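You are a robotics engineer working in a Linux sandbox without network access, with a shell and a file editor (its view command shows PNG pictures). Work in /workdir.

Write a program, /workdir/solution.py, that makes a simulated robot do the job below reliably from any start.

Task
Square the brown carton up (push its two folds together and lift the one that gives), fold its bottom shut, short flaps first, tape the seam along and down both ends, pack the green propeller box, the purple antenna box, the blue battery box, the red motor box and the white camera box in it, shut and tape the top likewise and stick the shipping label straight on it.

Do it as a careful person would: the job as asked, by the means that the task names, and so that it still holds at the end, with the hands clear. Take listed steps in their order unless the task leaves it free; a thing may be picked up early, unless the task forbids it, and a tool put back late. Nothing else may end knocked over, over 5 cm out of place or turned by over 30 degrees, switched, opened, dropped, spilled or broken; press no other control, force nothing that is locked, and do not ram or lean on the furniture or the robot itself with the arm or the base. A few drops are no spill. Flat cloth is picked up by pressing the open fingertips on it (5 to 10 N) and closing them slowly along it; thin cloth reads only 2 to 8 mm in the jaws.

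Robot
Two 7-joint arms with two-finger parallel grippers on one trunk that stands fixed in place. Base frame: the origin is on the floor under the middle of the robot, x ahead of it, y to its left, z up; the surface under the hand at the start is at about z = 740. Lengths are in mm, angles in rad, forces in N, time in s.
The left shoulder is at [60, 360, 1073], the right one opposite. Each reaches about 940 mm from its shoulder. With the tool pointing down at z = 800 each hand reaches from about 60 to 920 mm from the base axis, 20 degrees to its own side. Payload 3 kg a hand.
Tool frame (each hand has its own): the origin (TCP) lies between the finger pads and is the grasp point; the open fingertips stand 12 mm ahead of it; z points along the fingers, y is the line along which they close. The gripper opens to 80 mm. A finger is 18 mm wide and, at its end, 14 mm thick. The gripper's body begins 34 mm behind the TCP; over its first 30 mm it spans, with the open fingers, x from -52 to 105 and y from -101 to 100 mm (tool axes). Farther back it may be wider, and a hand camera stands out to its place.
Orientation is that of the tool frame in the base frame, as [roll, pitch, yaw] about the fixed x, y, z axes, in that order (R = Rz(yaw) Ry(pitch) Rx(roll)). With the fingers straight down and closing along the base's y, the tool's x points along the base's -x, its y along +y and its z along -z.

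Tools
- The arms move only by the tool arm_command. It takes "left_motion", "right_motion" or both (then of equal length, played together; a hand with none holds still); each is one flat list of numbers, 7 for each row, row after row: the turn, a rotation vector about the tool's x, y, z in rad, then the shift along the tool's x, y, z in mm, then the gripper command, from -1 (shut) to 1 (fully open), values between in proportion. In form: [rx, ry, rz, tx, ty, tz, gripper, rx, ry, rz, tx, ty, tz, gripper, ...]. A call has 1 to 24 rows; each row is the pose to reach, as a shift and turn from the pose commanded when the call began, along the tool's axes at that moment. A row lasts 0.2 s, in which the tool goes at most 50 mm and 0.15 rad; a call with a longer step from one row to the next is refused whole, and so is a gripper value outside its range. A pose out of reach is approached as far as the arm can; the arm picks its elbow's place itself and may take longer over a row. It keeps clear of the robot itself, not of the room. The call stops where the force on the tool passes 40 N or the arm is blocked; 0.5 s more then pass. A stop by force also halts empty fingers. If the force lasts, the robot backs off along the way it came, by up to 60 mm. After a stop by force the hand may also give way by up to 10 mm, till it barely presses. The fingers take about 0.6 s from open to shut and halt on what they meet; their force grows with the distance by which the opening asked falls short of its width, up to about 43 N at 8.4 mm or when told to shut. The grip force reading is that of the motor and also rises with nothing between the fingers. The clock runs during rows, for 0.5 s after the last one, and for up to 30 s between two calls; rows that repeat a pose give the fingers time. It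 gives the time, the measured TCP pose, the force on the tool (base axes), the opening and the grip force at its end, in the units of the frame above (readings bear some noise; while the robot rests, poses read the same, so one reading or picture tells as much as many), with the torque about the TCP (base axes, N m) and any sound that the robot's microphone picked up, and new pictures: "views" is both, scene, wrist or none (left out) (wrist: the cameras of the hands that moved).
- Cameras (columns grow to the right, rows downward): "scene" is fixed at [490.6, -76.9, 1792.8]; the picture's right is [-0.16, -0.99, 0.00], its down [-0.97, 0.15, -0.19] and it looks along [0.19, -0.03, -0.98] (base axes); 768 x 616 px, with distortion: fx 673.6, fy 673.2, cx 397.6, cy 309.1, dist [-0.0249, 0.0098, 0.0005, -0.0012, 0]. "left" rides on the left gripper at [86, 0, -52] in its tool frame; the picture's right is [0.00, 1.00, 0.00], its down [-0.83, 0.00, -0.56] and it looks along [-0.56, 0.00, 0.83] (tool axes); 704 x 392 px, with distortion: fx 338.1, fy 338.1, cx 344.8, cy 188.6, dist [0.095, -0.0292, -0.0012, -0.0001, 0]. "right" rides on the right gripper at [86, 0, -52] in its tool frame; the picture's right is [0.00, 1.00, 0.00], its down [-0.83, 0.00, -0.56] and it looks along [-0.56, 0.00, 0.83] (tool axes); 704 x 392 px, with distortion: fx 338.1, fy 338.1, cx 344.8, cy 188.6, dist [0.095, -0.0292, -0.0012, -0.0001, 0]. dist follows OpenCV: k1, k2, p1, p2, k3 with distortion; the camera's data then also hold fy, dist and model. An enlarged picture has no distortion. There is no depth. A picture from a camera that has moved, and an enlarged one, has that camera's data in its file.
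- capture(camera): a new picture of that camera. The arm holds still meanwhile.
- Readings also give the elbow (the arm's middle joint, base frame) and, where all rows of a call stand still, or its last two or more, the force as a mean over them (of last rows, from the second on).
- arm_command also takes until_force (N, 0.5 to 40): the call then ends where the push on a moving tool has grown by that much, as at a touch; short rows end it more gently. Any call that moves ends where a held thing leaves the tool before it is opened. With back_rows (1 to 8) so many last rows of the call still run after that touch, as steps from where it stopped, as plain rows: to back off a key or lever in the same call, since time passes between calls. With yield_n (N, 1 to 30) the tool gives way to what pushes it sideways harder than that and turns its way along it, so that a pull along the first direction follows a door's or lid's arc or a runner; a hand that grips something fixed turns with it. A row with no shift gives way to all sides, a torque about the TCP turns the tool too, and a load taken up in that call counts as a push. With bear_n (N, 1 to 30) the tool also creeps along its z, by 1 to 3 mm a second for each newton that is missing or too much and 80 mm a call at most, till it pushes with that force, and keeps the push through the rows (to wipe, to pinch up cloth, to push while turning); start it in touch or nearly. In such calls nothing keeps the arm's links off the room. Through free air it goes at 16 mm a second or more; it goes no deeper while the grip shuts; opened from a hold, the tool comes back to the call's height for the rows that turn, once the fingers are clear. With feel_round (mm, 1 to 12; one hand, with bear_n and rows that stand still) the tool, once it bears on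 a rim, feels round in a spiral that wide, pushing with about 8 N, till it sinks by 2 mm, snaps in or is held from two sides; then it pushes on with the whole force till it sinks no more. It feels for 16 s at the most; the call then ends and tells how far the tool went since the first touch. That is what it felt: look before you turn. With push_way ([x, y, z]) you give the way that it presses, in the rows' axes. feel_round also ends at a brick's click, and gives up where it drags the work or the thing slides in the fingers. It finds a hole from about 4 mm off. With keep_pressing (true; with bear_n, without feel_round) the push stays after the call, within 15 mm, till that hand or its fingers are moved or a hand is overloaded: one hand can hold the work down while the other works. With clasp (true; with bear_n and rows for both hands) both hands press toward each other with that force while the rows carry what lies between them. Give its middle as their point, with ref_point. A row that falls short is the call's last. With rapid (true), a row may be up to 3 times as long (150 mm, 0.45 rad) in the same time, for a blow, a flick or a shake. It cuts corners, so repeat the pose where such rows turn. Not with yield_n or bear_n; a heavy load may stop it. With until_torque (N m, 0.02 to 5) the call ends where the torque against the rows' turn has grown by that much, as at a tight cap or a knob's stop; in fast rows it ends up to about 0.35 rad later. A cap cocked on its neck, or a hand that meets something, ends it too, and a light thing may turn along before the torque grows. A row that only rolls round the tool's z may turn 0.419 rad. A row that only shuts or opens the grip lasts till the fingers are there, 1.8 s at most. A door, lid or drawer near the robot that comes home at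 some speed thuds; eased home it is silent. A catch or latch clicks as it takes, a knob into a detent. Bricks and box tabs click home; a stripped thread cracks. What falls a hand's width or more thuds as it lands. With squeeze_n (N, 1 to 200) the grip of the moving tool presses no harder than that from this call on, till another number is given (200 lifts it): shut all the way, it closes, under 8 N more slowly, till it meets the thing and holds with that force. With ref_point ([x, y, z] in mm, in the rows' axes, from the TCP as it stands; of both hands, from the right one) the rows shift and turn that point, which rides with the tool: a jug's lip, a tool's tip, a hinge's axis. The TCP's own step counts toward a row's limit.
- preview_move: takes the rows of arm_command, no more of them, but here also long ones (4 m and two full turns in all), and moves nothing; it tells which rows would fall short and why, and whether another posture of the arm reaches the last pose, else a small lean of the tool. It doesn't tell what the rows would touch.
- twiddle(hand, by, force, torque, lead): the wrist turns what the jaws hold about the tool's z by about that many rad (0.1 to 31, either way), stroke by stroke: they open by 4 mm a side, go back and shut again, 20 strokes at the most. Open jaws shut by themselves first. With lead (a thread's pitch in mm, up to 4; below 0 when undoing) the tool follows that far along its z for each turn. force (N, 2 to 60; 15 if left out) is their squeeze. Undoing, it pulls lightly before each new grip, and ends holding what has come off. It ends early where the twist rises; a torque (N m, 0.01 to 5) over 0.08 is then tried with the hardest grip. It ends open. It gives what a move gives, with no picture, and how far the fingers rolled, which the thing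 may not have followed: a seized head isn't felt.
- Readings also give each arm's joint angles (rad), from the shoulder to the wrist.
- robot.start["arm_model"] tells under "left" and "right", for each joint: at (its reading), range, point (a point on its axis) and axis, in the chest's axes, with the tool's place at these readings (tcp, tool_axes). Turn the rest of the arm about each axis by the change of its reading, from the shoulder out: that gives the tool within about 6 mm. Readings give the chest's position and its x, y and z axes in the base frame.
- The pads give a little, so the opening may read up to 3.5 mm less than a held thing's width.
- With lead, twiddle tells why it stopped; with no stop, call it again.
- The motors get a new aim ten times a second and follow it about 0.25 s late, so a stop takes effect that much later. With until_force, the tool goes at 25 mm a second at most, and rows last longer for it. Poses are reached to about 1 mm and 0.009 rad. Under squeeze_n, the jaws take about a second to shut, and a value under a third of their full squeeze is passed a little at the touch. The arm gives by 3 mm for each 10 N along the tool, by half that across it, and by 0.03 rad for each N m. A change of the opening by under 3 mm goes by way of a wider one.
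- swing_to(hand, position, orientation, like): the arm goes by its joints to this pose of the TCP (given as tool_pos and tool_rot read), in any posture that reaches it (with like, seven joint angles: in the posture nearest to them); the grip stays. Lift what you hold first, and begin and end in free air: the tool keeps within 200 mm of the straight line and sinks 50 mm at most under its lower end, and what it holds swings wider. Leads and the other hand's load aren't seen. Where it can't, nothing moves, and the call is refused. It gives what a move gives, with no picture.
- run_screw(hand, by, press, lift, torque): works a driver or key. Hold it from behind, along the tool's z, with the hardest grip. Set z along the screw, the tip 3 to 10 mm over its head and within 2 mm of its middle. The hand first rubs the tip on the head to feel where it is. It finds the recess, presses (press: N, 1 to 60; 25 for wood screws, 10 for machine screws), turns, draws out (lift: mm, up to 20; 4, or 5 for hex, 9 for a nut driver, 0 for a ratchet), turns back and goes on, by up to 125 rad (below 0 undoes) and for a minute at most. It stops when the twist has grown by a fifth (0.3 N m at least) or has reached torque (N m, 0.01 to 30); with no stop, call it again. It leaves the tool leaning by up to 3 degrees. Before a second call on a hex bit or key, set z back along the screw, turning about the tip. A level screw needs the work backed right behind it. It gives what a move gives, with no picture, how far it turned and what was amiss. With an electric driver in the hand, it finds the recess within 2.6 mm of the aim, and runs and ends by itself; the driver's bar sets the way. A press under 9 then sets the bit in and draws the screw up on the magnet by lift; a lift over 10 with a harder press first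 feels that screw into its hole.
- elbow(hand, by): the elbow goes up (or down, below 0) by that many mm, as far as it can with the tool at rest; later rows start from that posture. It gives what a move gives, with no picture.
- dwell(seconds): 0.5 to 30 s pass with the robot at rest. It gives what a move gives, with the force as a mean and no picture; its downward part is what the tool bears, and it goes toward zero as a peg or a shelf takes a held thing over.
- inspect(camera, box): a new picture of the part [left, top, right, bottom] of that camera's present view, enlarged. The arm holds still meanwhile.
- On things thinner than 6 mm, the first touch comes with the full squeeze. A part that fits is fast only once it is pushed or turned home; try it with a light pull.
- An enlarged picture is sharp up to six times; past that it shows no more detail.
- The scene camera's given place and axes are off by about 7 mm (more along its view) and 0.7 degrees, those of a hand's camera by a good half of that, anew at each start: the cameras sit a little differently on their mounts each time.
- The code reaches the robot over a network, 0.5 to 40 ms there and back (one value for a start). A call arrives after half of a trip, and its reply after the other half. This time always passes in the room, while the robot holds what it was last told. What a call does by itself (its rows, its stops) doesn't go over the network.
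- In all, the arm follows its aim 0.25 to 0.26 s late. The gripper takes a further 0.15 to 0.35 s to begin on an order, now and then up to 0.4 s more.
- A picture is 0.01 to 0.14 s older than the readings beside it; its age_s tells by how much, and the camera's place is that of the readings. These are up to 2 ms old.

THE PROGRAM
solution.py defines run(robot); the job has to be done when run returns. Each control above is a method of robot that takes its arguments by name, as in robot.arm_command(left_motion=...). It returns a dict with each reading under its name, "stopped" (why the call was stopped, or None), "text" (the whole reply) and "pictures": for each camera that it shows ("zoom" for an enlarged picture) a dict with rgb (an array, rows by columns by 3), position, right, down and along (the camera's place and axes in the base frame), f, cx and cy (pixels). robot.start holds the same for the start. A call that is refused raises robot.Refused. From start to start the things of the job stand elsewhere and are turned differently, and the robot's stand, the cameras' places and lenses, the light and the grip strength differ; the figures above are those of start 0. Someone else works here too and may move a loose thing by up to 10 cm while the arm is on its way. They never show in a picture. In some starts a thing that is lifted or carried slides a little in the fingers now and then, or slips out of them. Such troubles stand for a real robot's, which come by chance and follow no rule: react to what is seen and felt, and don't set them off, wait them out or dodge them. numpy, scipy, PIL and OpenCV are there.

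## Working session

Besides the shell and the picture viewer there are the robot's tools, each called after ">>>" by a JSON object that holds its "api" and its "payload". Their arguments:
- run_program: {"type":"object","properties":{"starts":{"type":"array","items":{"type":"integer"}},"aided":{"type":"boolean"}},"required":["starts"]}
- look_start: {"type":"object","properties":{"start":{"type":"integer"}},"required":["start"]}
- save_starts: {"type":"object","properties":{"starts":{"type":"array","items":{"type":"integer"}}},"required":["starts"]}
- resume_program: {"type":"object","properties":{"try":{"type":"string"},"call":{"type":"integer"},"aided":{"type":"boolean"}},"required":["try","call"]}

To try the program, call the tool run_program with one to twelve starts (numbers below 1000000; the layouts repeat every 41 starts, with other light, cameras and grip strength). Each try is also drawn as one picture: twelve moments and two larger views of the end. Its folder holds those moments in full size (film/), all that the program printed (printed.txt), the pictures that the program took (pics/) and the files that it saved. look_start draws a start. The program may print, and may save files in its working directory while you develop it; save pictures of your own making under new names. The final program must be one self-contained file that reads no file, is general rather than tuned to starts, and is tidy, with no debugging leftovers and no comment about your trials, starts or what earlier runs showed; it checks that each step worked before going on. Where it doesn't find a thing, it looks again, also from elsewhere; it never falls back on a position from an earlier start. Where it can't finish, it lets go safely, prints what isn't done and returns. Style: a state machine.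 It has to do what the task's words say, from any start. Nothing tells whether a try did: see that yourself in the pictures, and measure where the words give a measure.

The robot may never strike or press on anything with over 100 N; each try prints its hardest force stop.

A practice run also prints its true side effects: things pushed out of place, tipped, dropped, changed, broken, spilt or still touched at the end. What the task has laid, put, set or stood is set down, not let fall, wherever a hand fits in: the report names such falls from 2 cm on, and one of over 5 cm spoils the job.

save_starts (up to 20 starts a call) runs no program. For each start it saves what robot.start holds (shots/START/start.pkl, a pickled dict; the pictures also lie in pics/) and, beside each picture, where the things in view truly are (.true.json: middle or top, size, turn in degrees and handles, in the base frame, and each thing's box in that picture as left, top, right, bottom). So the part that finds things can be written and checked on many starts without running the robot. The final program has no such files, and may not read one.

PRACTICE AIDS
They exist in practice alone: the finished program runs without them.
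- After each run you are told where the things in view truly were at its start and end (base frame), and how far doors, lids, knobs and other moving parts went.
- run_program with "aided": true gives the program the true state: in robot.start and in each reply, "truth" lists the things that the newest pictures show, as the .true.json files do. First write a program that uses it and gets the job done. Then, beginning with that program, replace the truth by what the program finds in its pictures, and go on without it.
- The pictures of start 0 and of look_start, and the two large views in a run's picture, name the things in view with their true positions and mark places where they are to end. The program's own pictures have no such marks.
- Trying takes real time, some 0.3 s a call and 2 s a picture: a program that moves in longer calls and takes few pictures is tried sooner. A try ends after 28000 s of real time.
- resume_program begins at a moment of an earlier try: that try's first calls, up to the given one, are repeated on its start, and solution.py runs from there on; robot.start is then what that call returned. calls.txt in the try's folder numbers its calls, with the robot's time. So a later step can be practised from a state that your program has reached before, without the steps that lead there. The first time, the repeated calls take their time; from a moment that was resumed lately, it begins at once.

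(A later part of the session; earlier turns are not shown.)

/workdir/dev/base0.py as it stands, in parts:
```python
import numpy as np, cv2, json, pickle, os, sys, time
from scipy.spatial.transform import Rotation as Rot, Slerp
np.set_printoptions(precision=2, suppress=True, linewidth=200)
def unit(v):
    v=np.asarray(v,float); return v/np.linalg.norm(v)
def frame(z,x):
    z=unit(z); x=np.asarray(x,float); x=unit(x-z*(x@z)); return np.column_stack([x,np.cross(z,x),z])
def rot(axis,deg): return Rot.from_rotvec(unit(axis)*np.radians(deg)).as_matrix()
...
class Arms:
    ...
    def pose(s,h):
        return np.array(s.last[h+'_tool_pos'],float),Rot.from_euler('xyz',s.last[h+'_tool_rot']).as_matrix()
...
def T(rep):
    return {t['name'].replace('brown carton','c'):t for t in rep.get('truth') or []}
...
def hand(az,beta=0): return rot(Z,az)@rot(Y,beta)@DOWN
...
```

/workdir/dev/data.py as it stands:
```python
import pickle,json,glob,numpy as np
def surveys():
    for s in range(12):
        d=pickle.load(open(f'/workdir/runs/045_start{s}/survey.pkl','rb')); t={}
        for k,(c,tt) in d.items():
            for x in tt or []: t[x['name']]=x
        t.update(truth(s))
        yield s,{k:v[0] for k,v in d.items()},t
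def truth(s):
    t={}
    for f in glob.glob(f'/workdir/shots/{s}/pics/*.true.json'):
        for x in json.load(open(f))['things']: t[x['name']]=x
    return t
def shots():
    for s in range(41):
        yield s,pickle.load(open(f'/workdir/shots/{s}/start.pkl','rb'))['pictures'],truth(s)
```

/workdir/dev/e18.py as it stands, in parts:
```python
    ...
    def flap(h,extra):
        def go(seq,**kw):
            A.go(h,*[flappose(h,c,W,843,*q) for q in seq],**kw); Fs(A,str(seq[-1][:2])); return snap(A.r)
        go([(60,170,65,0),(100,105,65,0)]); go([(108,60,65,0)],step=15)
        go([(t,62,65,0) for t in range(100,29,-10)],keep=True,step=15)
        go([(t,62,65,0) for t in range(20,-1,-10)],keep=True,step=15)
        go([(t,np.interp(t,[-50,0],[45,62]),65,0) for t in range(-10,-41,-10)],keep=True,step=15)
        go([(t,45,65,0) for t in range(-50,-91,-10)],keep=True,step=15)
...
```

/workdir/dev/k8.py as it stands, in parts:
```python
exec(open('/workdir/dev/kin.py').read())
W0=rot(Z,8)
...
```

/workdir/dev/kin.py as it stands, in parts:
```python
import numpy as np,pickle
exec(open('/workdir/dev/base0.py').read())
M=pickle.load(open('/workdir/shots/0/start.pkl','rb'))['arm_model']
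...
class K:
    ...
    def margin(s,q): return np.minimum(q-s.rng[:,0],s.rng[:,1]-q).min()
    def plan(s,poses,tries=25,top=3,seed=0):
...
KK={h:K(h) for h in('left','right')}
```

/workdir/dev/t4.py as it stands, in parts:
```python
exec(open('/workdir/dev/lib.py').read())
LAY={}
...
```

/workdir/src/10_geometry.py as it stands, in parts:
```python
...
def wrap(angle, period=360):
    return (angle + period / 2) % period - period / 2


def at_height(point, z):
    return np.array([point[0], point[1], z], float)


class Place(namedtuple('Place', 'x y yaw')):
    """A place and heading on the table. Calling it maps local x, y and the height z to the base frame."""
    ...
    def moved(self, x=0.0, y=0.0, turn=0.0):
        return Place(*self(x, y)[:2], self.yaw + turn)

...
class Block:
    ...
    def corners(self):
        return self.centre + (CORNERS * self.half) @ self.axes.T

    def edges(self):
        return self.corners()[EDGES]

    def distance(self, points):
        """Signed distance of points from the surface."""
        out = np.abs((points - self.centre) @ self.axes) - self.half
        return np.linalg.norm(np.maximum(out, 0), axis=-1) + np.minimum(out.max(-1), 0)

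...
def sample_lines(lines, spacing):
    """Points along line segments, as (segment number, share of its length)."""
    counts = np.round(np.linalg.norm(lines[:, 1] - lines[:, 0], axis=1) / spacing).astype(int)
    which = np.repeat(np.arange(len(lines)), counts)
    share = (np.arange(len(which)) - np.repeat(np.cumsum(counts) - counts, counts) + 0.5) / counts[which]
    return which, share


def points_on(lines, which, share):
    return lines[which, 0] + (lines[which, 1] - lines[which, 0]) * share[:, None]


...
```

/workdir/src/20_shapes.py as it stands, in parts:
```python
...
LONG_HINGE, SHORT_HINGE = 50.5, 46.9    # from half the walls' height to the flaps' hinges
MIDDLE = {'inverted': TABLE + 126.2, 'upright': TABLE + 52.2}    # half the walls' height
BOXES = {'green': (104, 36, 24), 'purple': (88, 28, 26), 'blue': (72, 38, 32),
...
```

```bash
cd /workdir; cat > src/40_paths.py <<'E'

# ---------------------------------------------------------------- hand poses and paths

DOWN = np.diag([-1.0, 1.0, -1.0])       # fingers down, closing along y, the camera toward -x
SHOULDERS = {hand: np.array([60, 360 * SIDE[hand], 1073]) for hand in HANDS}
CAMERA = np.array([86, 0, -52.0])       # in the tool's frame
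GAZE = unit([-.45, 0, .89])             # the middle of the picture's part above the fingers
HIGH = TABLE + 370                      # clear of everything on the table
GUN_GRIP = np.array([-40, -17.6, 0])    # in the gun's frame
ROLLER = np.array([142, -51, 0])
ROLLER_RADIUS = 12.0


class Pose(namedtuple('Pose', 'point axes opening', defaults=[None])):
    """A pose of a tool; an opening of None leaves the fingers as they are."""

    def shifted(self, by):
        return self._replace(point=self.point + by)

    def back(self, by):
        return self.shifted(-by * self.axes[:, 2])

    def raised(self, z):
        return self._replace(point=at_height(self.point, max(z, self.point[2])))

    def opened(self, opening):
        return self._replace(opening=opening)

    def within(self, place):
        return Pose(place.all(self.point), place.axes @ self.axes, self.opening)


def fingertip(point, axes, opening=None, x=0.0, y=0.0):
    """The pose that brings the spot (x, y) of the fingertips' plane to a point."""
    return Pose(np.asarray(point, float) - axes @ [x, y, 12], axes, opening)


def downward(azimuth=0.0, pitch=0.0):
    return rot(Z, azimuth) @ rot(Y, pitch) @ DOWN


def sideways(hand, lean, twist=0.0):
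    """The hand comes from its own side, leaning by this much from upright, the camera on top."""
    return rot(Y, twist) @ rot(X, -SIDE[hand] * lean) @ downward(90 * SIDE[hand])


def gaze(point, azimuth, distance, pitch=0.0):
    """The pose from which the hand's camera sees a point."""
    axes = downward(azimuth, pitch)
    return Pose(point - axes @ (CAMERA + GAZE * distance), axes, 80)


def azimuth_of(axes):
    return np.degrees(np.arctan2(-axes[0, 1], axes[1, 1]))


def wrist_turn(hand, pose):
    """About the angle of the last joint, with the elbow up."""
    x, y, _ = (SHOULDERS[hand] - pose.back(207).point) @ pose.axes
    return wrap(SIDE[hand] * np.degrees(np.arctan2(y, x)) + 45) - 45


def reach_left(hand, pose):
    """How much farther the arm could stretch."""
    x, y, z = (SHOULDERS[hand] - pose.back(207).point) @ pose.axes
    return 715 - np.hypot(np.hypot(x, y) - 88, z)


def hand_balls(pose):
    """The hand and wrist as rows of centre and radius."""
    half = (80 if pose.opening is None else pose.opening) / 2
    balls = [(0, y, z, 22) for y in (-79, -52, -26, 0, 26, 52, 79) for z in (-56, -84)]
    balls += [(-34, 0, -60, 20), (50, 0, -72, 18), (91, 0, -62, 24), (0, 0, -132, 50), (0, 0, -215, 95)]
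    for s in (-1, 1):
        balls += [(0, s * (half + 7), 4, 8), (0, s * (half + 13), -11, 11), (0, s * (half + 14), -26, 12)]
        balls += [(x, s * 93, -42, 9) for x in (-11, 11)]
    balls = np.array(balls, float)
    balls[:, :3] = pose.point + balls[:, :3] @ pose.axes.T
    return balls


def block_balls(blocks, spacing=25):
    """Points on the edges of blocks, as balls without radius."""
    lines = np.concatenate([b.edges() for b in blocks])
    points = np.vstack([points_on(lines, *sample_lines(lines, spacing)), *(b.corners() for b in blocks)])
    return np.column_stack([points, np.zeros(len(points))])


def balls_along(poses):
    return np.vstack([hand_balls(pose) for pose in poses])


def balls_within(balls, place):
    return np.column_stack([place.all(balls[:, :3]), balls[:, 3]])


def clearance(balls, blocks):
    return min((np.min(b.distance(balls[:, :3]) - balls[:, 3]) for b in blocks), default=np.inf)


def fold_pose(hand, angle, lift, bite):
    """A hand at its fold of the flat carton, opened to an angle, in the flat carton's frame.

    With a lift of 0 the long panel lies on the table, with 1 the two folds are level.
    """
    opened = np.radians(angle)
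    rise = lift * np.arctan2(150 * np.sin(opened), 210 + 150 * np.cos(opened))
    hinge = np.array([0, -30, TABLE + np.interp(angle, [10, 60], [3.6, 6.6])])
    left = hinge + 210 * np.array([0, np.cos(rise), np.sin(rise)])
    right = hinge + 150 * np.array([0, -np.cos(opened - rise), np.sin(opened - rise)])
    inward = unit(right - left) * bite
    if hand == 'left':
        return fingertip(left + inward, rot(X, -np.clip(angle - np.degrees(rise) - 15, 8, 75)) @ downward(-90), 50, -9)
    return fingertip(right - inward, rot(X, np.interp(angle, [10, 60], [8, 30])) @ downward(90), 50, -9)


def squaring_path(hand):
    """Push the folds together, lift the one that gives, go on past square and come back."""
    stages = [(angle, np.clip((angle - 15) / 30, 0, 1)) for angle in (2, 2, 5, 8, 11, *range(15, 136, 5))]
    stages += [(angle, 1) for angle in range(130, 109, -5)] + [(105, .8), (105, .6), (102, .4), (100, .3)]
    return [fold_pose(hand, angle, lift, np.interp(angle, [8, 25, 40], [9, 2, 0])) for angle, lift in stages]


def clasp_pose(hand, half, z, twist, lean=68):
    """A hand with both fingertips on a wall that is half a width from the middle."""
    return fingertip([0, SIDE[hand] * (half + 9 * abs(np.cos(np.radians(lean)))), z], sideways(hand, lean, twist), 60)


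def flip_pose(hand, half, z, twist):
    return clasp_pose(hand, half, z, twist, np.interp(abs(twist), [0, 180], [68, 122]))


def short_flap_pose(hand, attitude, inward, up, roll=15):
    """One finger at a short flap, inward and up from its hinge, in the frame of the carton's long axis."""
    s = -SIDE[hand]
    axes = rot(Y, roll * s) @ downward(-90 if attitude == 'inverted' else 90 * s)
    point = [s * (HALF_LONG - inward), 0, MIDDLE[attitude] + SHORT_HINGE + up]
    return fingertip(point, axes, 80, y=-40 * s * np.sign(axes[0, 1]))


def long_flap_pose(hand, attitude, angle, radius, off=0.0, x=82.0, inside=False):
    """The fingertips on the long flap at the hand's side, which is bent inward by an angle."""
    s = SIDE[hand]
    bent = rot(X, s * angle)
    normal = bent @ Y * (-s if inside else s)
    axes = sideways(hand, 45 if inside else 65)
    hinge = np.array([x, s * HALF_SHORT, MIDDLE[attitude] + LONG_HINGE])
    point = hinge + bent @ Z * radius + normal * (CARD / 2 + 9 * abs(axes[:, 0] @ normal) + off)
    return fingertip(point, axes, 40 if inside else 6)


def top_of(attitude):
    return MIDDLE[attitude] + LONG_HINGE + CARD / 2


def straddle_pose(attitude, angle, off=0.0, up=0.0):
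    """The left hand bends its long flap with one finger; at 90 degrees the other finger is on the other flap."""
    point = np.array([-80, HALF_SHORT, MIDDLE[attitude] + LONG_HINGE + up]) + rot(X, angle) @ [0, CARD / 2 + off, 37]
    return fingertip(point, DOWN, 80, y=40)


def steady_pose(attitude, up, out=0.0):
    """The left hand holds the carton down beside the seam."""
    return fingertip([10, 55 + out, top_of(attitude) + up], sideways('left', 65), 50, -9)


def gun_pose(x, z, lean, y=0.0):
    """The right hand with the gun's roller at this place; the handle leans toward +x by the angle."""
    gun = rot(Y, lean) @ np.column_stack([-Z, X, -Y])
    return Pose(np.array([x, y, z]) + gun @ (GUN_GRIP - ROLLER), gun @ DOWN)


def gun_balls(pose):
    """The gun in the hand."""
    balls = np.array([(36, 8, 0, 56), (142, -51, 0, 20), (95, -40, 0, 28), (-90, -17.6, 0, 18), (-140, -17.6, 0, 18)])
    balls[:, :3] = pose.point + (balls[:, :3] - GUN_GRIP) @ (pose.axes @ DOWN).T
    return balls


def label_pinch_pose():
    """The left hand's jaws over and under the label's free end, in the feeder's frame."""
    return fingertip([-35, 0, LABEL_HEIGHT], rot(Y, -55) @ downward(-90), 34)


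def label_laying_pose(x, up, opening=None):
    return fingertip([x, 38, top_of('upright') + up], rot(Y, -42) @ downward(-90), opening)

E
cat > dev/k9.py <<'E'
exec(open('/workdir/dev/kin.py').read().replace("exec(open('/workdir/dev/base0.py').read())","from scipy.spatial.transform import Rotation as Rot\ndef unit(v): return np.array(v)/np.linalg.norm(v)"))
exec(open('/workdir/dev/lib.py').read())
def dense(ps,step=60,turn=.3):
    out=[ps[0]]
    for a,b in zip(ps,ps[1:]):
        rv=Rot.from_matrix(a.axes.T@b.axes).as_rotvec(); n=int(max(1,np.ceil(np.linalg.norm(b.point-a.point)/step),np.ceil(np.linalg.norm(rv)/turn)))
        out+=[Pose(a.point+(b.point-a.point)*i/n,a.axes@Rot.from_rotvec(rv*i/n).as_matrix()) for i in range(1,n+1)]
    return out
def hover(h,p,c): return Pose(np.array([p.point[0],c.y+SIDE[h]*max(260,SIDE[h]*(p.point[1]-c.y)),HIGH]),p.axes)
def phases(c,flat):
    W=lambda ps,pl=c:[p.within(pl) for p in ps]; o={}
    for h in HANDS:
        o['square',h]=W(squaring_path(h)[::4],flat)
        ly=flat.moved(0,60)._replace(yaw=0); en=Place(c.x+41,c.y,0)
        o['stand',h]=[clasp_pose(h,160,1000,-45).within(ly),clasp_pose(h,105,860,-45).within(ly),clasp_pose(h,105,930,-45).within(ly),clasp_pose(h,105,930,45).within(en),clasp_pose(h,105,866,45).within(en),clasp_pose(h,180,1010,45).within(en)]
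        o['shorts',h]=W([short_flap_pose(h,'inverted',*q) for q in((-60,120),(-40,45),(29,0),(7,-32,2))],c._replace(yaw=90))
        o['longs',h]=W([long_flap_pose(h,'inverted',*q) for q in((0,130,70),(0,45,15),(90,45),(0,130,70))])
        o['flip',h]=W([flip_pose(h,*q) for q in((150,1000,-180),(75,845,-180),(75,925,-180),(75,925,-120),(75,925,-60),(75,925,0),(75,813,0),(130,1000,0))])+W([long_flap_pose(h,'upright',*q,x=0,inside=True) for q in((0,150,20),(0,68,20),(-90,54),(-150,54),(-40,150))])
        o['tshorts',h]=W([short_flap_pose(h,'upright',*q) for q in((-50,140),(-35,50),(29,-9),(0,110))])
        o['tlongs',h]=W([long_flap_pose(h,'upright',*q) for q in((-60,170),(-100,105),(-108,60),(0,62),(90,45),(0,130,70))])
    t=top_of('upright')
    for nm,t in(('tapeT',t),('tapeB',t+74)):
        o[nm,'right']=W([gun_pose(*q) for q in((150,t+100,15),(135,t-66,15),(121,t+12,15),(0,t+12,2),(-102,t+12,-50),(-135,t+12,-50),(-121,t-66,-50),(-160,t-66,-50),(-160,t+100,-20))])
    o['hold','left']=W([straddle_pose('upright',0,30,110),straddle_pose('upright',90),straddle_pose('upright',90,0,30),straddle_pose('upright',90,0,60).shifted(np.array([-20,120,0])),steady_pose('upright',50,60),steady_pose('upright',0)])
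    o['label','left']=W([label_laying_pose(0,150),label_laying_pose(-32,15),label_laying_pose(-70,20)])
    return o
if __name__=='__main__':
  for c,flat in((Place(545,-200,8),Place(450,-250,0)),(Place(560,-100,8),Place(520,-150,0)),(Place(530,-260,8),Place(450,-330,0))):
    print('==',c)
    for (n,h),ps in phases(c,flat).items():
        ps=dense([hover(h,ps[0],c)]+ps); sys.stdout=open(os.devnull,'w'); r=KK[h].plan([(p.point,p.axes) for p in ps],tries=14); sys.stdout=sys.__stdout__
        print(n,h[0],*['m%.2f e%d %s'%(x[0],x[1],np.round(x[3][0],1).tolist()) for x in r[:2]])
E
export OMP_NUM_THREADS=1; time python dev/k9.py | tr -d ','
```

```text
== Place(x=545 y=-200 yaw=8)
square l m0.70 e1266 [1.4 -0.3 -0.7 2.3 -0.1 1.0 -0.8] m0.57 e1164 [2.2 1.0 -2.0 2.2 1.0 1.6 -1.6]
stand l m0.39 e1240 [0.5 -0.4 -0.0 2.6 1.9 0.8 0.1] m0.23 e1191 [-0.6 -0.7 0.9 2.7 2.1 1.4 0.3]
shorts l
longs l m0.92 e1277 [0.6 0.1 -0.3 2.1 1.4 1.0 1.1] m0.67 e1227 [-1.5 -0.3 1.7 2.1 1.6 1.2 1.1]
flip l m0.55 e1263 [0.8 -0.2 -0.4 2.4 1.3 0.8 -1.9] m0.39 e1181 [-0.3 -0.2 0.7 2.3 1.4 1.0 -2.0]
tshorts l m0.56 e1252 [1.6 -0.6 -0.6 2.5 -0.7 1.2 -0.1] m0.54 e1183 [-0.2 -0.9 0.9 2.5 0.6 1.1 -1.1]
tlongs l m0.86 e1238 [0.6 0.0 -0.2 2.2 1.4 1.0 1.1] m0.55 e1185 [-1.4 -0.3 1.6 2.1 1.6 1.2 1.1]
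square r m0.41 e1198 [1.4 1.1 -2.1 2.3 0.9 1.7 -2.6] m0.35 e1205 [1.0 -1.0 -1.0 2.4 -0.7 1.5 -1.2]
stand r m0.35 e1201 [0.9 0.8 -1.9 2.4 1.4 2.5 -0.3] m0.34 e1252 [-0.0 -0.2 -0.7 2.4 1.0 1.6 0.0]
shorts r m0.82 e1339 [0.7 -0.3 -0.7 2.2 -0.5 1.2 0.1] m0.80 e1338 [-0.0 -0.2 -0.1 2.2 -0.3 1.1 0.0]
longs r m1.11 e1312 [-0.3 0.5 -0.2 1.5 1.0 2.0 0.9] m1.01 e1297 [-1.0 0.6 0.7 1.5 0.7 1.7 1.1]
flip r m0.78 e1255 [0.4 0.4 -1.0 1.8 1.0 2.0 -2.4] m0.77 e1277 [-0.3 0.2 -0.3 1.8 0.8 1.8 -2.3]
tshorts r m0.77 e1231 [-0.1 0.7 -0.0 0.9 -0.0 1.8 -1.9] m0.76 e1220 [0.2 0.8 -0.6 0.9 0.3 1.8 -2.0]
tlongs r m0.88 e1221 [-0.3 0.5 -0.2 1.4 1.0 2.0 0.9] m0.81 e1208 [-0.9 0.6 0.6 1.5 0.7 1.7 1.1]
tapeT r
tapeB r
hold l m0.87 e1254 [0.5 -0.2 0.1 2.2 0.0 1.2 0.8] m0.75 e1239 [1.5 -0.3 -0.8 2.2 -0.2 1.2 0.9]
label l m0.74 e1251 [1.8 -0.4 -1.0 2.3 -1.2 0.9 0.0] m0.71 e1283 [0.9 -0.2 -0.2 2.3 -1.0 0.7 -0.1]
== Place(x=560 y=-100 yaw=8)
square l m0.75 e1208 [2.0 0.7 -1.9 2.1 0.8 1.4 -1.8] m0.72 e1267 [1.3 -0.3 -0.8 2.2 -0.1 1.1 -1.1]
stand l m0.45 e1254 [0.3 -0.3 -0.2 2.5 1.6 1.0 0.1] m0.38 e1230 [-0.9 -0.5 0.9 2.6 1.8 1.5 0.1]
shorts l
longs l m0.91 e1301 [0.5 0.1 -0.4 2.1 1.3 1.2 1.1] m0.90 e1260 [-1.0 0.1 1.1 2.1 1.3 1.1 1.1]
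flip l m0.65 e1284 [0.5 -0.2 -0.4 2.4 1.2 1.0 -2.0] m0.62 e1248 [-0.4 -0.2 0.5 2.4 1.3 1.2 -2.0]
tshorts l m0.41 e1292 [1.5 -1.0 -0.7 2.6 -0.8 1.3 -0.2] m0.41 e1178 [-0.4 -1.2 0.9 2.6 0.8 1.3 -1.5]
tlongs l m0.84 e1264 [0.5 0.0 -0.4 2.2 1.3 1.1 1.1] m0.78 e1215 [-1.0 0.0 1.1 2.2 1.3 1.1 1.1]
square r m0.59 e1267 [1.8 0.7 -2.1 2.2 0.7 1.4 -2.2] m0.57 e1190 [1.4 -0.9 -1.1 2.2 -0.7 1.4 -1.0]
stand r m0.48 e1259 [-0.8 -0.2 0.3 2.4 1.3 1.6 0.0] m0.48 e1263 [-0.1 -0.2 -0.3 2.4 1.2 1.5 0.1]
shorts r m0.89 e1286 [0.7 -0.2 -0.6 2.1 -0.4 1.2 0.3] m0.88 e1284 [0.1 -0.2 0.0 2.2 -0.3 1.2 0.2]
longs r m1.15 e1296 [0.2 0.5 -0.7 1.6 1.2 1.9 0.9] m0.98 e1283 [-0.9 0.5 0.7 1.6 0.7 1.6 1.1]
flip r m0.84 e1259 [0.7 0.3 -1.1 1.9 1.0 1.8 -2.3] m0.83 e1275 [0.1 0.1 -0.4 1.9 0.9 1.7 -2.3]
tshorts r
tlongs r m0.91 e1228 [-0.2 0.4 -0.2 1.6 1.0 1.8 1.0] m0.81 e1210 [-0.9 0.5 0.7 1.6 0.7 1.6 1.1]
tapeT r m0.10 e1147 [-0.5 1.1 0.5 0.8 1.1 1.9 1.6] m0.10 e1156 [-0.2 1.1 -0.3 0.8 1.7 2.1 1.5]
tapeB r m0.03 e1156 [-0.5 1.1 0.5 0.8 1.1 1.9 1.6] m0.02 e1158 [-0.2 1.1 -0.3 0.8 1.7 2.1 1.5]
hold l m0.74 e1282 [1.4 -0.5 -0.9 2.3 -0.4 1.2 0.9] m0.73 e1276 [0.1 -0.3 0.3 2.3 0.1 1.2 0.5]
label l m0.58 e1318 [0.8 -0.3 -0.4 2.5 -1.1 0.6 -0.2] m0.54 e1313 [0.2 -0.3 0.2 2.5 -0.8 0.4 -0.4]
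== Place(x=530 y=-260 yaw=8)
square l m0.78 e1236 [1.5 -0.2 -0.7 2.1 -0.0 1.0 -0.8] m0.56 e1155 [2.2 0.9 -1.9 2.1 1.0 1.5 -1.5]
stand l m0.32 e1226 [0.5 -0.3 0.1 2.5 2.0 0.7 0.0] m0.12 e1185 [-0.6 -0.7 1.1 2.6 2.2 1.2 0.3]
shorts l
longs l m0.94 e1258 [0.6 0.1 -0.2 2.1 1.5 0.9 1.1] m0.62 e1208 [-1.4 -0.4 1.7 2.1 1.7 1.2 1.1]
flip l m0.41 e1245 [1.1 -0.1 -0.5 2.3 1.3 0.7 -1.9] m0.40 e1219 [2.2 0.7 -1.9 2.3 1.8 1.3 -1.9]
tshorts l m0.66 e1220 [1.7 -0.5 -0.6 2.4 -0.6 1.1 -0.1] m0.63 e1228 [0.9 -0.4 0.1 2.4 -0.2 1.0 -0.3]
tlongs l m0.87 e1218 [0.6 0.1 -0.2 2.1 1.5 0.9 1.1] m0.52 e1169 [-1.3 -0.4 1.6 2.1 1.7 1.2 1.1]
square r m0.45 e1211 [1.3 1.0 -2.1 2.3 0.9 1.7 -2.7] m0.40 e1194 [1.0 -1.0 -1.1 2.3 -0.7 1.5 -1.3]
stand r m0.48 e1195 [0.6 0.8 -1.7 2.2 1.3 2.4 -0.3] m0.46 e1244 [-0.0 -0.1 -0.8 2.3 1.0 1.8 -0.0]
shorts r m0.76 e1325 [1.2 -0.8 -1.2 2.2 -0.9 1.5 0.4] m0.75 e1362 [0.2 -0.2 -0.4 2.2 -0.4 1.1 -0.0]
longs r m1.06 e1297 [-0.4 0.6 -0.3 1.4 1.0 2.1 0.9] m1.03 e1290 [-1.0 0.6 0.6 1.4 0.6 1.8 1.0]
flip r m0.76 e1248 [0.2 0.4 -0.9 1.7 0.9 2.1 -2.5] m0.74 e1279 [-0.7 0.3 0.1 1.7 0.7 1.9 -2.3]
tshorts r m0.83 e1259 [-0.1 0.7 -0.2 0.9 0.0 1.8 -2.0] m0.82 e1236 [0.2 0.8 -0.9 0.9 0.4 1.8 -2.2]
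tlongs r m0.86 e1215 [-0.4 0.6 -0.3 1.3 1.0 2.1 0.9] m0.80 e1204 [-1.0 0.7 0.6 1.3 0.6 1.8 1.1]
tapeT r
tapeB r
hold l m0.87 e1216 [0.7 -0.1 0.0 2.1 0.0 1.2 0.9] m0.72 e1202 [1.6 -0.1 -0.8 2.1 -0.1 1.2 1.0]
label l m0.83 e1232 [1.8 -0.2 -0.9 2.2 -1.0 0.8 0.0] m0.81 e1254 [0.9 -0.1 -0.1 2.2 -0.9 0.7 -0.0]
real	1m43.415s
user	1m43.010s
sys	0m0.154s
```

```bash
cd /workdir; sed -i "s/downward(-90 if attitude == 'inverted' else 90 \* s)/downward(90 if attitude == 'inverted' else 90 * s)/" src/40_paths.py; sed -i 's/c._replace(yaw=90))/c._replace(yaw=-90))/' dev/k9.py
cat > dev/k10.py <<'E'
__name__='x'; exec(open('/workdir/dev/k9.py').read())
K=KK['right']; t=top_of('upright')
def best(p,q0):
    rg=np.random.default_rng(0); out=[]
    for k in range(8):
        q,e=K.ik(p.point,p.axes,np.array(q0)+rg.normal(0,.5,7)*(k>0),50)
        if e<1 and K.fk(q)[2][3][2]>930 and q[4]>0: out.append((K.margin(q),q))
    return max(out,key=lambda a:a[0]) if out else (-1,np.zeros(7))
for c in (Place(592,-200,8),Place(545,-200,8),Place(545,-200,0),Place(545,-200,20),Place(545,-120,20),Place(545,-260,8),Place(545,-260,25)):
    print(c,*['| %.2f %s'%(m,np.round(q,1).tolist()) for m,q in (best(gun_pose(*a).within(c),q0) for a,q0 in(((121,t+12,15),[-.4,1,.3,.9,1.2,1.9,1.5]),((-135,t+86,-50),[-.6,.3,0,2.5,1.2,.8,0]),((-135,t-66,-50),[-.6,.3,0,2.5,1.2,.8,0])))])
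E
export OMP_NUM_THREADS=1; python dev/k10.py | tr -d ','; grep -h "q \[" runs/038_start21/printed.txt runs/028_start21/printed.txt | cut -c1-6,60-200 | head; grep -h SHORT runs/0[234]*/printed.txt | grep right | cut -c1-80 | tail -5
```

```text
Place(x=592 y=-200 yaw=8) | 0.75 [-0.0 1.0 0.0 1.1 1.5 1.7 1.3] | 0.23 [-0.6 -0.3 0.3 2.8 1.2 1.9 -0.3] | 0.32 [0.3 0.2 -0.5 2.7 1.2 1.8 -0.7]
Place(x=545 y=-200 yaw=8) | 0.88 [0.0 0.8 -0.1 1.4 1.5 1.8 1.2] | 0.10 [-0.7 -0.5 0.3 2.9 1.2 2.0 -0.3] | 0.19 [0.3 0.2 -0.6 2.8 1.2 1.7 -0.8]
Place(x=545 y=-200 yaw=0) | 0.93 [0.0 0.7 -0.1 1.5 1.6 1.7 1.1] | -1.00 [0.0 0.0 0.0 0.0 0.0 0.0 0.0] | 0.08 [0.4 0.1 -0.6 3.0 1.4 1.6 -0.8]
Place(x=545 y=-200 yaw=20) | 0.80 [0.0 0.9 -0.0 1.2 1.4 1.9 1.3] | 0.33 [-0.7 -0.2 0.2 2.7 0.9 2.1 -0.4] | 0.40 [0.2 0.3 -0.5 2.6 0.9 1.8 -0.8]
Place(x=545 y=-120 yaw=20) | 0.78 [0.1 1.0 0.0 1.1 1.4 1.7 1.3] | 0.24 [-0.5 -0.3 0.3 2.8 1.1 2.0 -0.3] | 0.32 [0.4 0.2 -0.5 2.7 1.1 1.8 -0.7]
Place(x=545 y=-260 yaw=8) | 0.88 [0.0 0.8 -0.2 1.4 1.6 1.9 1.2] | 0.19 [-0.7 -0.4 0.2 2.8 1.0 2.0 -0.4] | 0.27 [0.1 0.2 -0.6 2.8 1.0 1.8 -0.8]
Place(x=545 y=-260 yaw=25) | 0.74 [-0.0 1.0 -0.0 1.1 1.3 2.0 1.3] | 0.54 [-0.7 -0.1 0.1 2.5 0.7 2.2 -0.5] | 0.58 [-0.0 0.4 -0.5 2.5 0.7 1.9 -0.8]
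 left 2 0.2] op 6.0 q [-0.07  0.84  0.74  1.72  1.34  0.45  0.84]
 right 0.   0. ] op 5.4 q [-0.31  0.73  0.16  1.62  0.96  1.43  0.79]
 left  0.1 0.8] op 79.5 q [ 0.54  0.56  0.4   1.6  -0.24  1.03  1.14]
 right.7 4.9] op 5.4 q [-0.23  0.77  0.21  1.69  1.02  1.27  0.74]
SHORT right 148 [-0.5   0.05  0.14  2.43  1.03  1.2   0.78] time: 552.9 left_too
SHORT right 133 [-0.49  0.07  0.14  2.45  1.06  1.18  0.73] time: 553.7 left_too
SHORT right 130 [-0.48 -0.07  0.15  2.44  1.04  1.25  0.87] time: 555.7 left_too
SHORT right 118 [-0.36  0.01  0.26  2.47  1.22  1.07  0.83] time: 558.9 left_too
SHORT right 137 [-0.52 -0.12  0.07  2.36  0.94  1.4   0.93] time: 560.9 left_too
```

```bash
cd /workdir; awk '/^def run/,0' runs/017_start21/solution.py | cut -c1-200; cat runs/017_start21/printed.txt | cut -c1-170 | tail -6; ls runs/038_start21/pics | tail -8; ls runs/044_start21/pics | tail -5
```

```text
def run(robot):
    A=Arms(robot)
    c=np.array([461,-183,740.])
    def to(seq,**kw):
        P=[folds(c,th,lv,np.interp(th,[8,25,40],[9,2,0])) for th,lv in seq]
        A.both([p[0] for p in P],[p[1] for p in P],step=12,turn=.08,**kw)
    def F(tag):
        r=robot.dwell(seconds=3); print(tag,np.array(r['left_contact_force']),np.array(r['right_contact_force'])); snap(robot)
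    to([(t,1) for t in range(125,131,5)]); F('130')
    robot.dwell(seconds=25); F('130 later')
    to([(t,1) for t in range(125,109,-5)],keep=True); F('110')
    for k in range(3):
        to([(t,1) for t in list(range(115,135,5))+[133]+list(range(130,109,-5))],keep=True)
    F('110')
    to([(105,.8),(105,.6),(105,.4),(105,.3)],keep=True); F('105')
    p=A.cmd['right'][0];q=A.cmd['left'][0]
    A.go('right',(p+[0,-30,0],None),(p+[0,-50,20],None),(p+[0,-100,50],None),step=5); snap(robot)
    A.go('left',(q+[0,25,10],None),(q+[0,45,100],None),step=5); snap(robot)
    robot.dwell(seconds=25);snap(robot)
SNAP   [c [460.0, -212.0, 812.0] y-87 t42] lw=113.3 ltf=0 bw=66.7 lbf=0 bbf=0.4 ftf=0.1 btf=0 fbf=0.1
105 [ 0.3  0.3 -1.5] [-0.1 -0.1  0.5]
SNAP   [c [460.0, -188.0, 766.0] y-87 t12] lw=107.1 rw=107.1 ltf=0 rbf=-0 bw=72.9 lbf=0 rtf=-0 bbf=0.4 ftf=0.1
SNAP   [c [460.0, -188.0, 764.0] y-87 t12] lw=79.9 ltf=0 lbf=0 ftf=0.1 fbf=0.9 bw=100.1 bbf=0.4 rbf=-0 btf=0
SNAP   [c [459.0, -182.0, 742.0] y-87 t0] lw=78.9 ltf=0 lbf=0 rw=78.9 rbf=-0 bw=101.1 rtf=-0 btf=0 bbf=0.4
SNAP   [c [459.0, -182.0, 742.0] y-87 t0] lw=78.9 ltf=0 lbf=0 rw=78.9 rbf=-0 bw=101.1 rtf=-0 btf=0 bbf=0.4
460_scene.json
460_scene.png
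500_left.json
500_left.png
502_left.json
502_left.png
510_scene.json
510_scene.png
568_left.png
569_right.json
569_right.png
570_scene.json
570_scene.png
```

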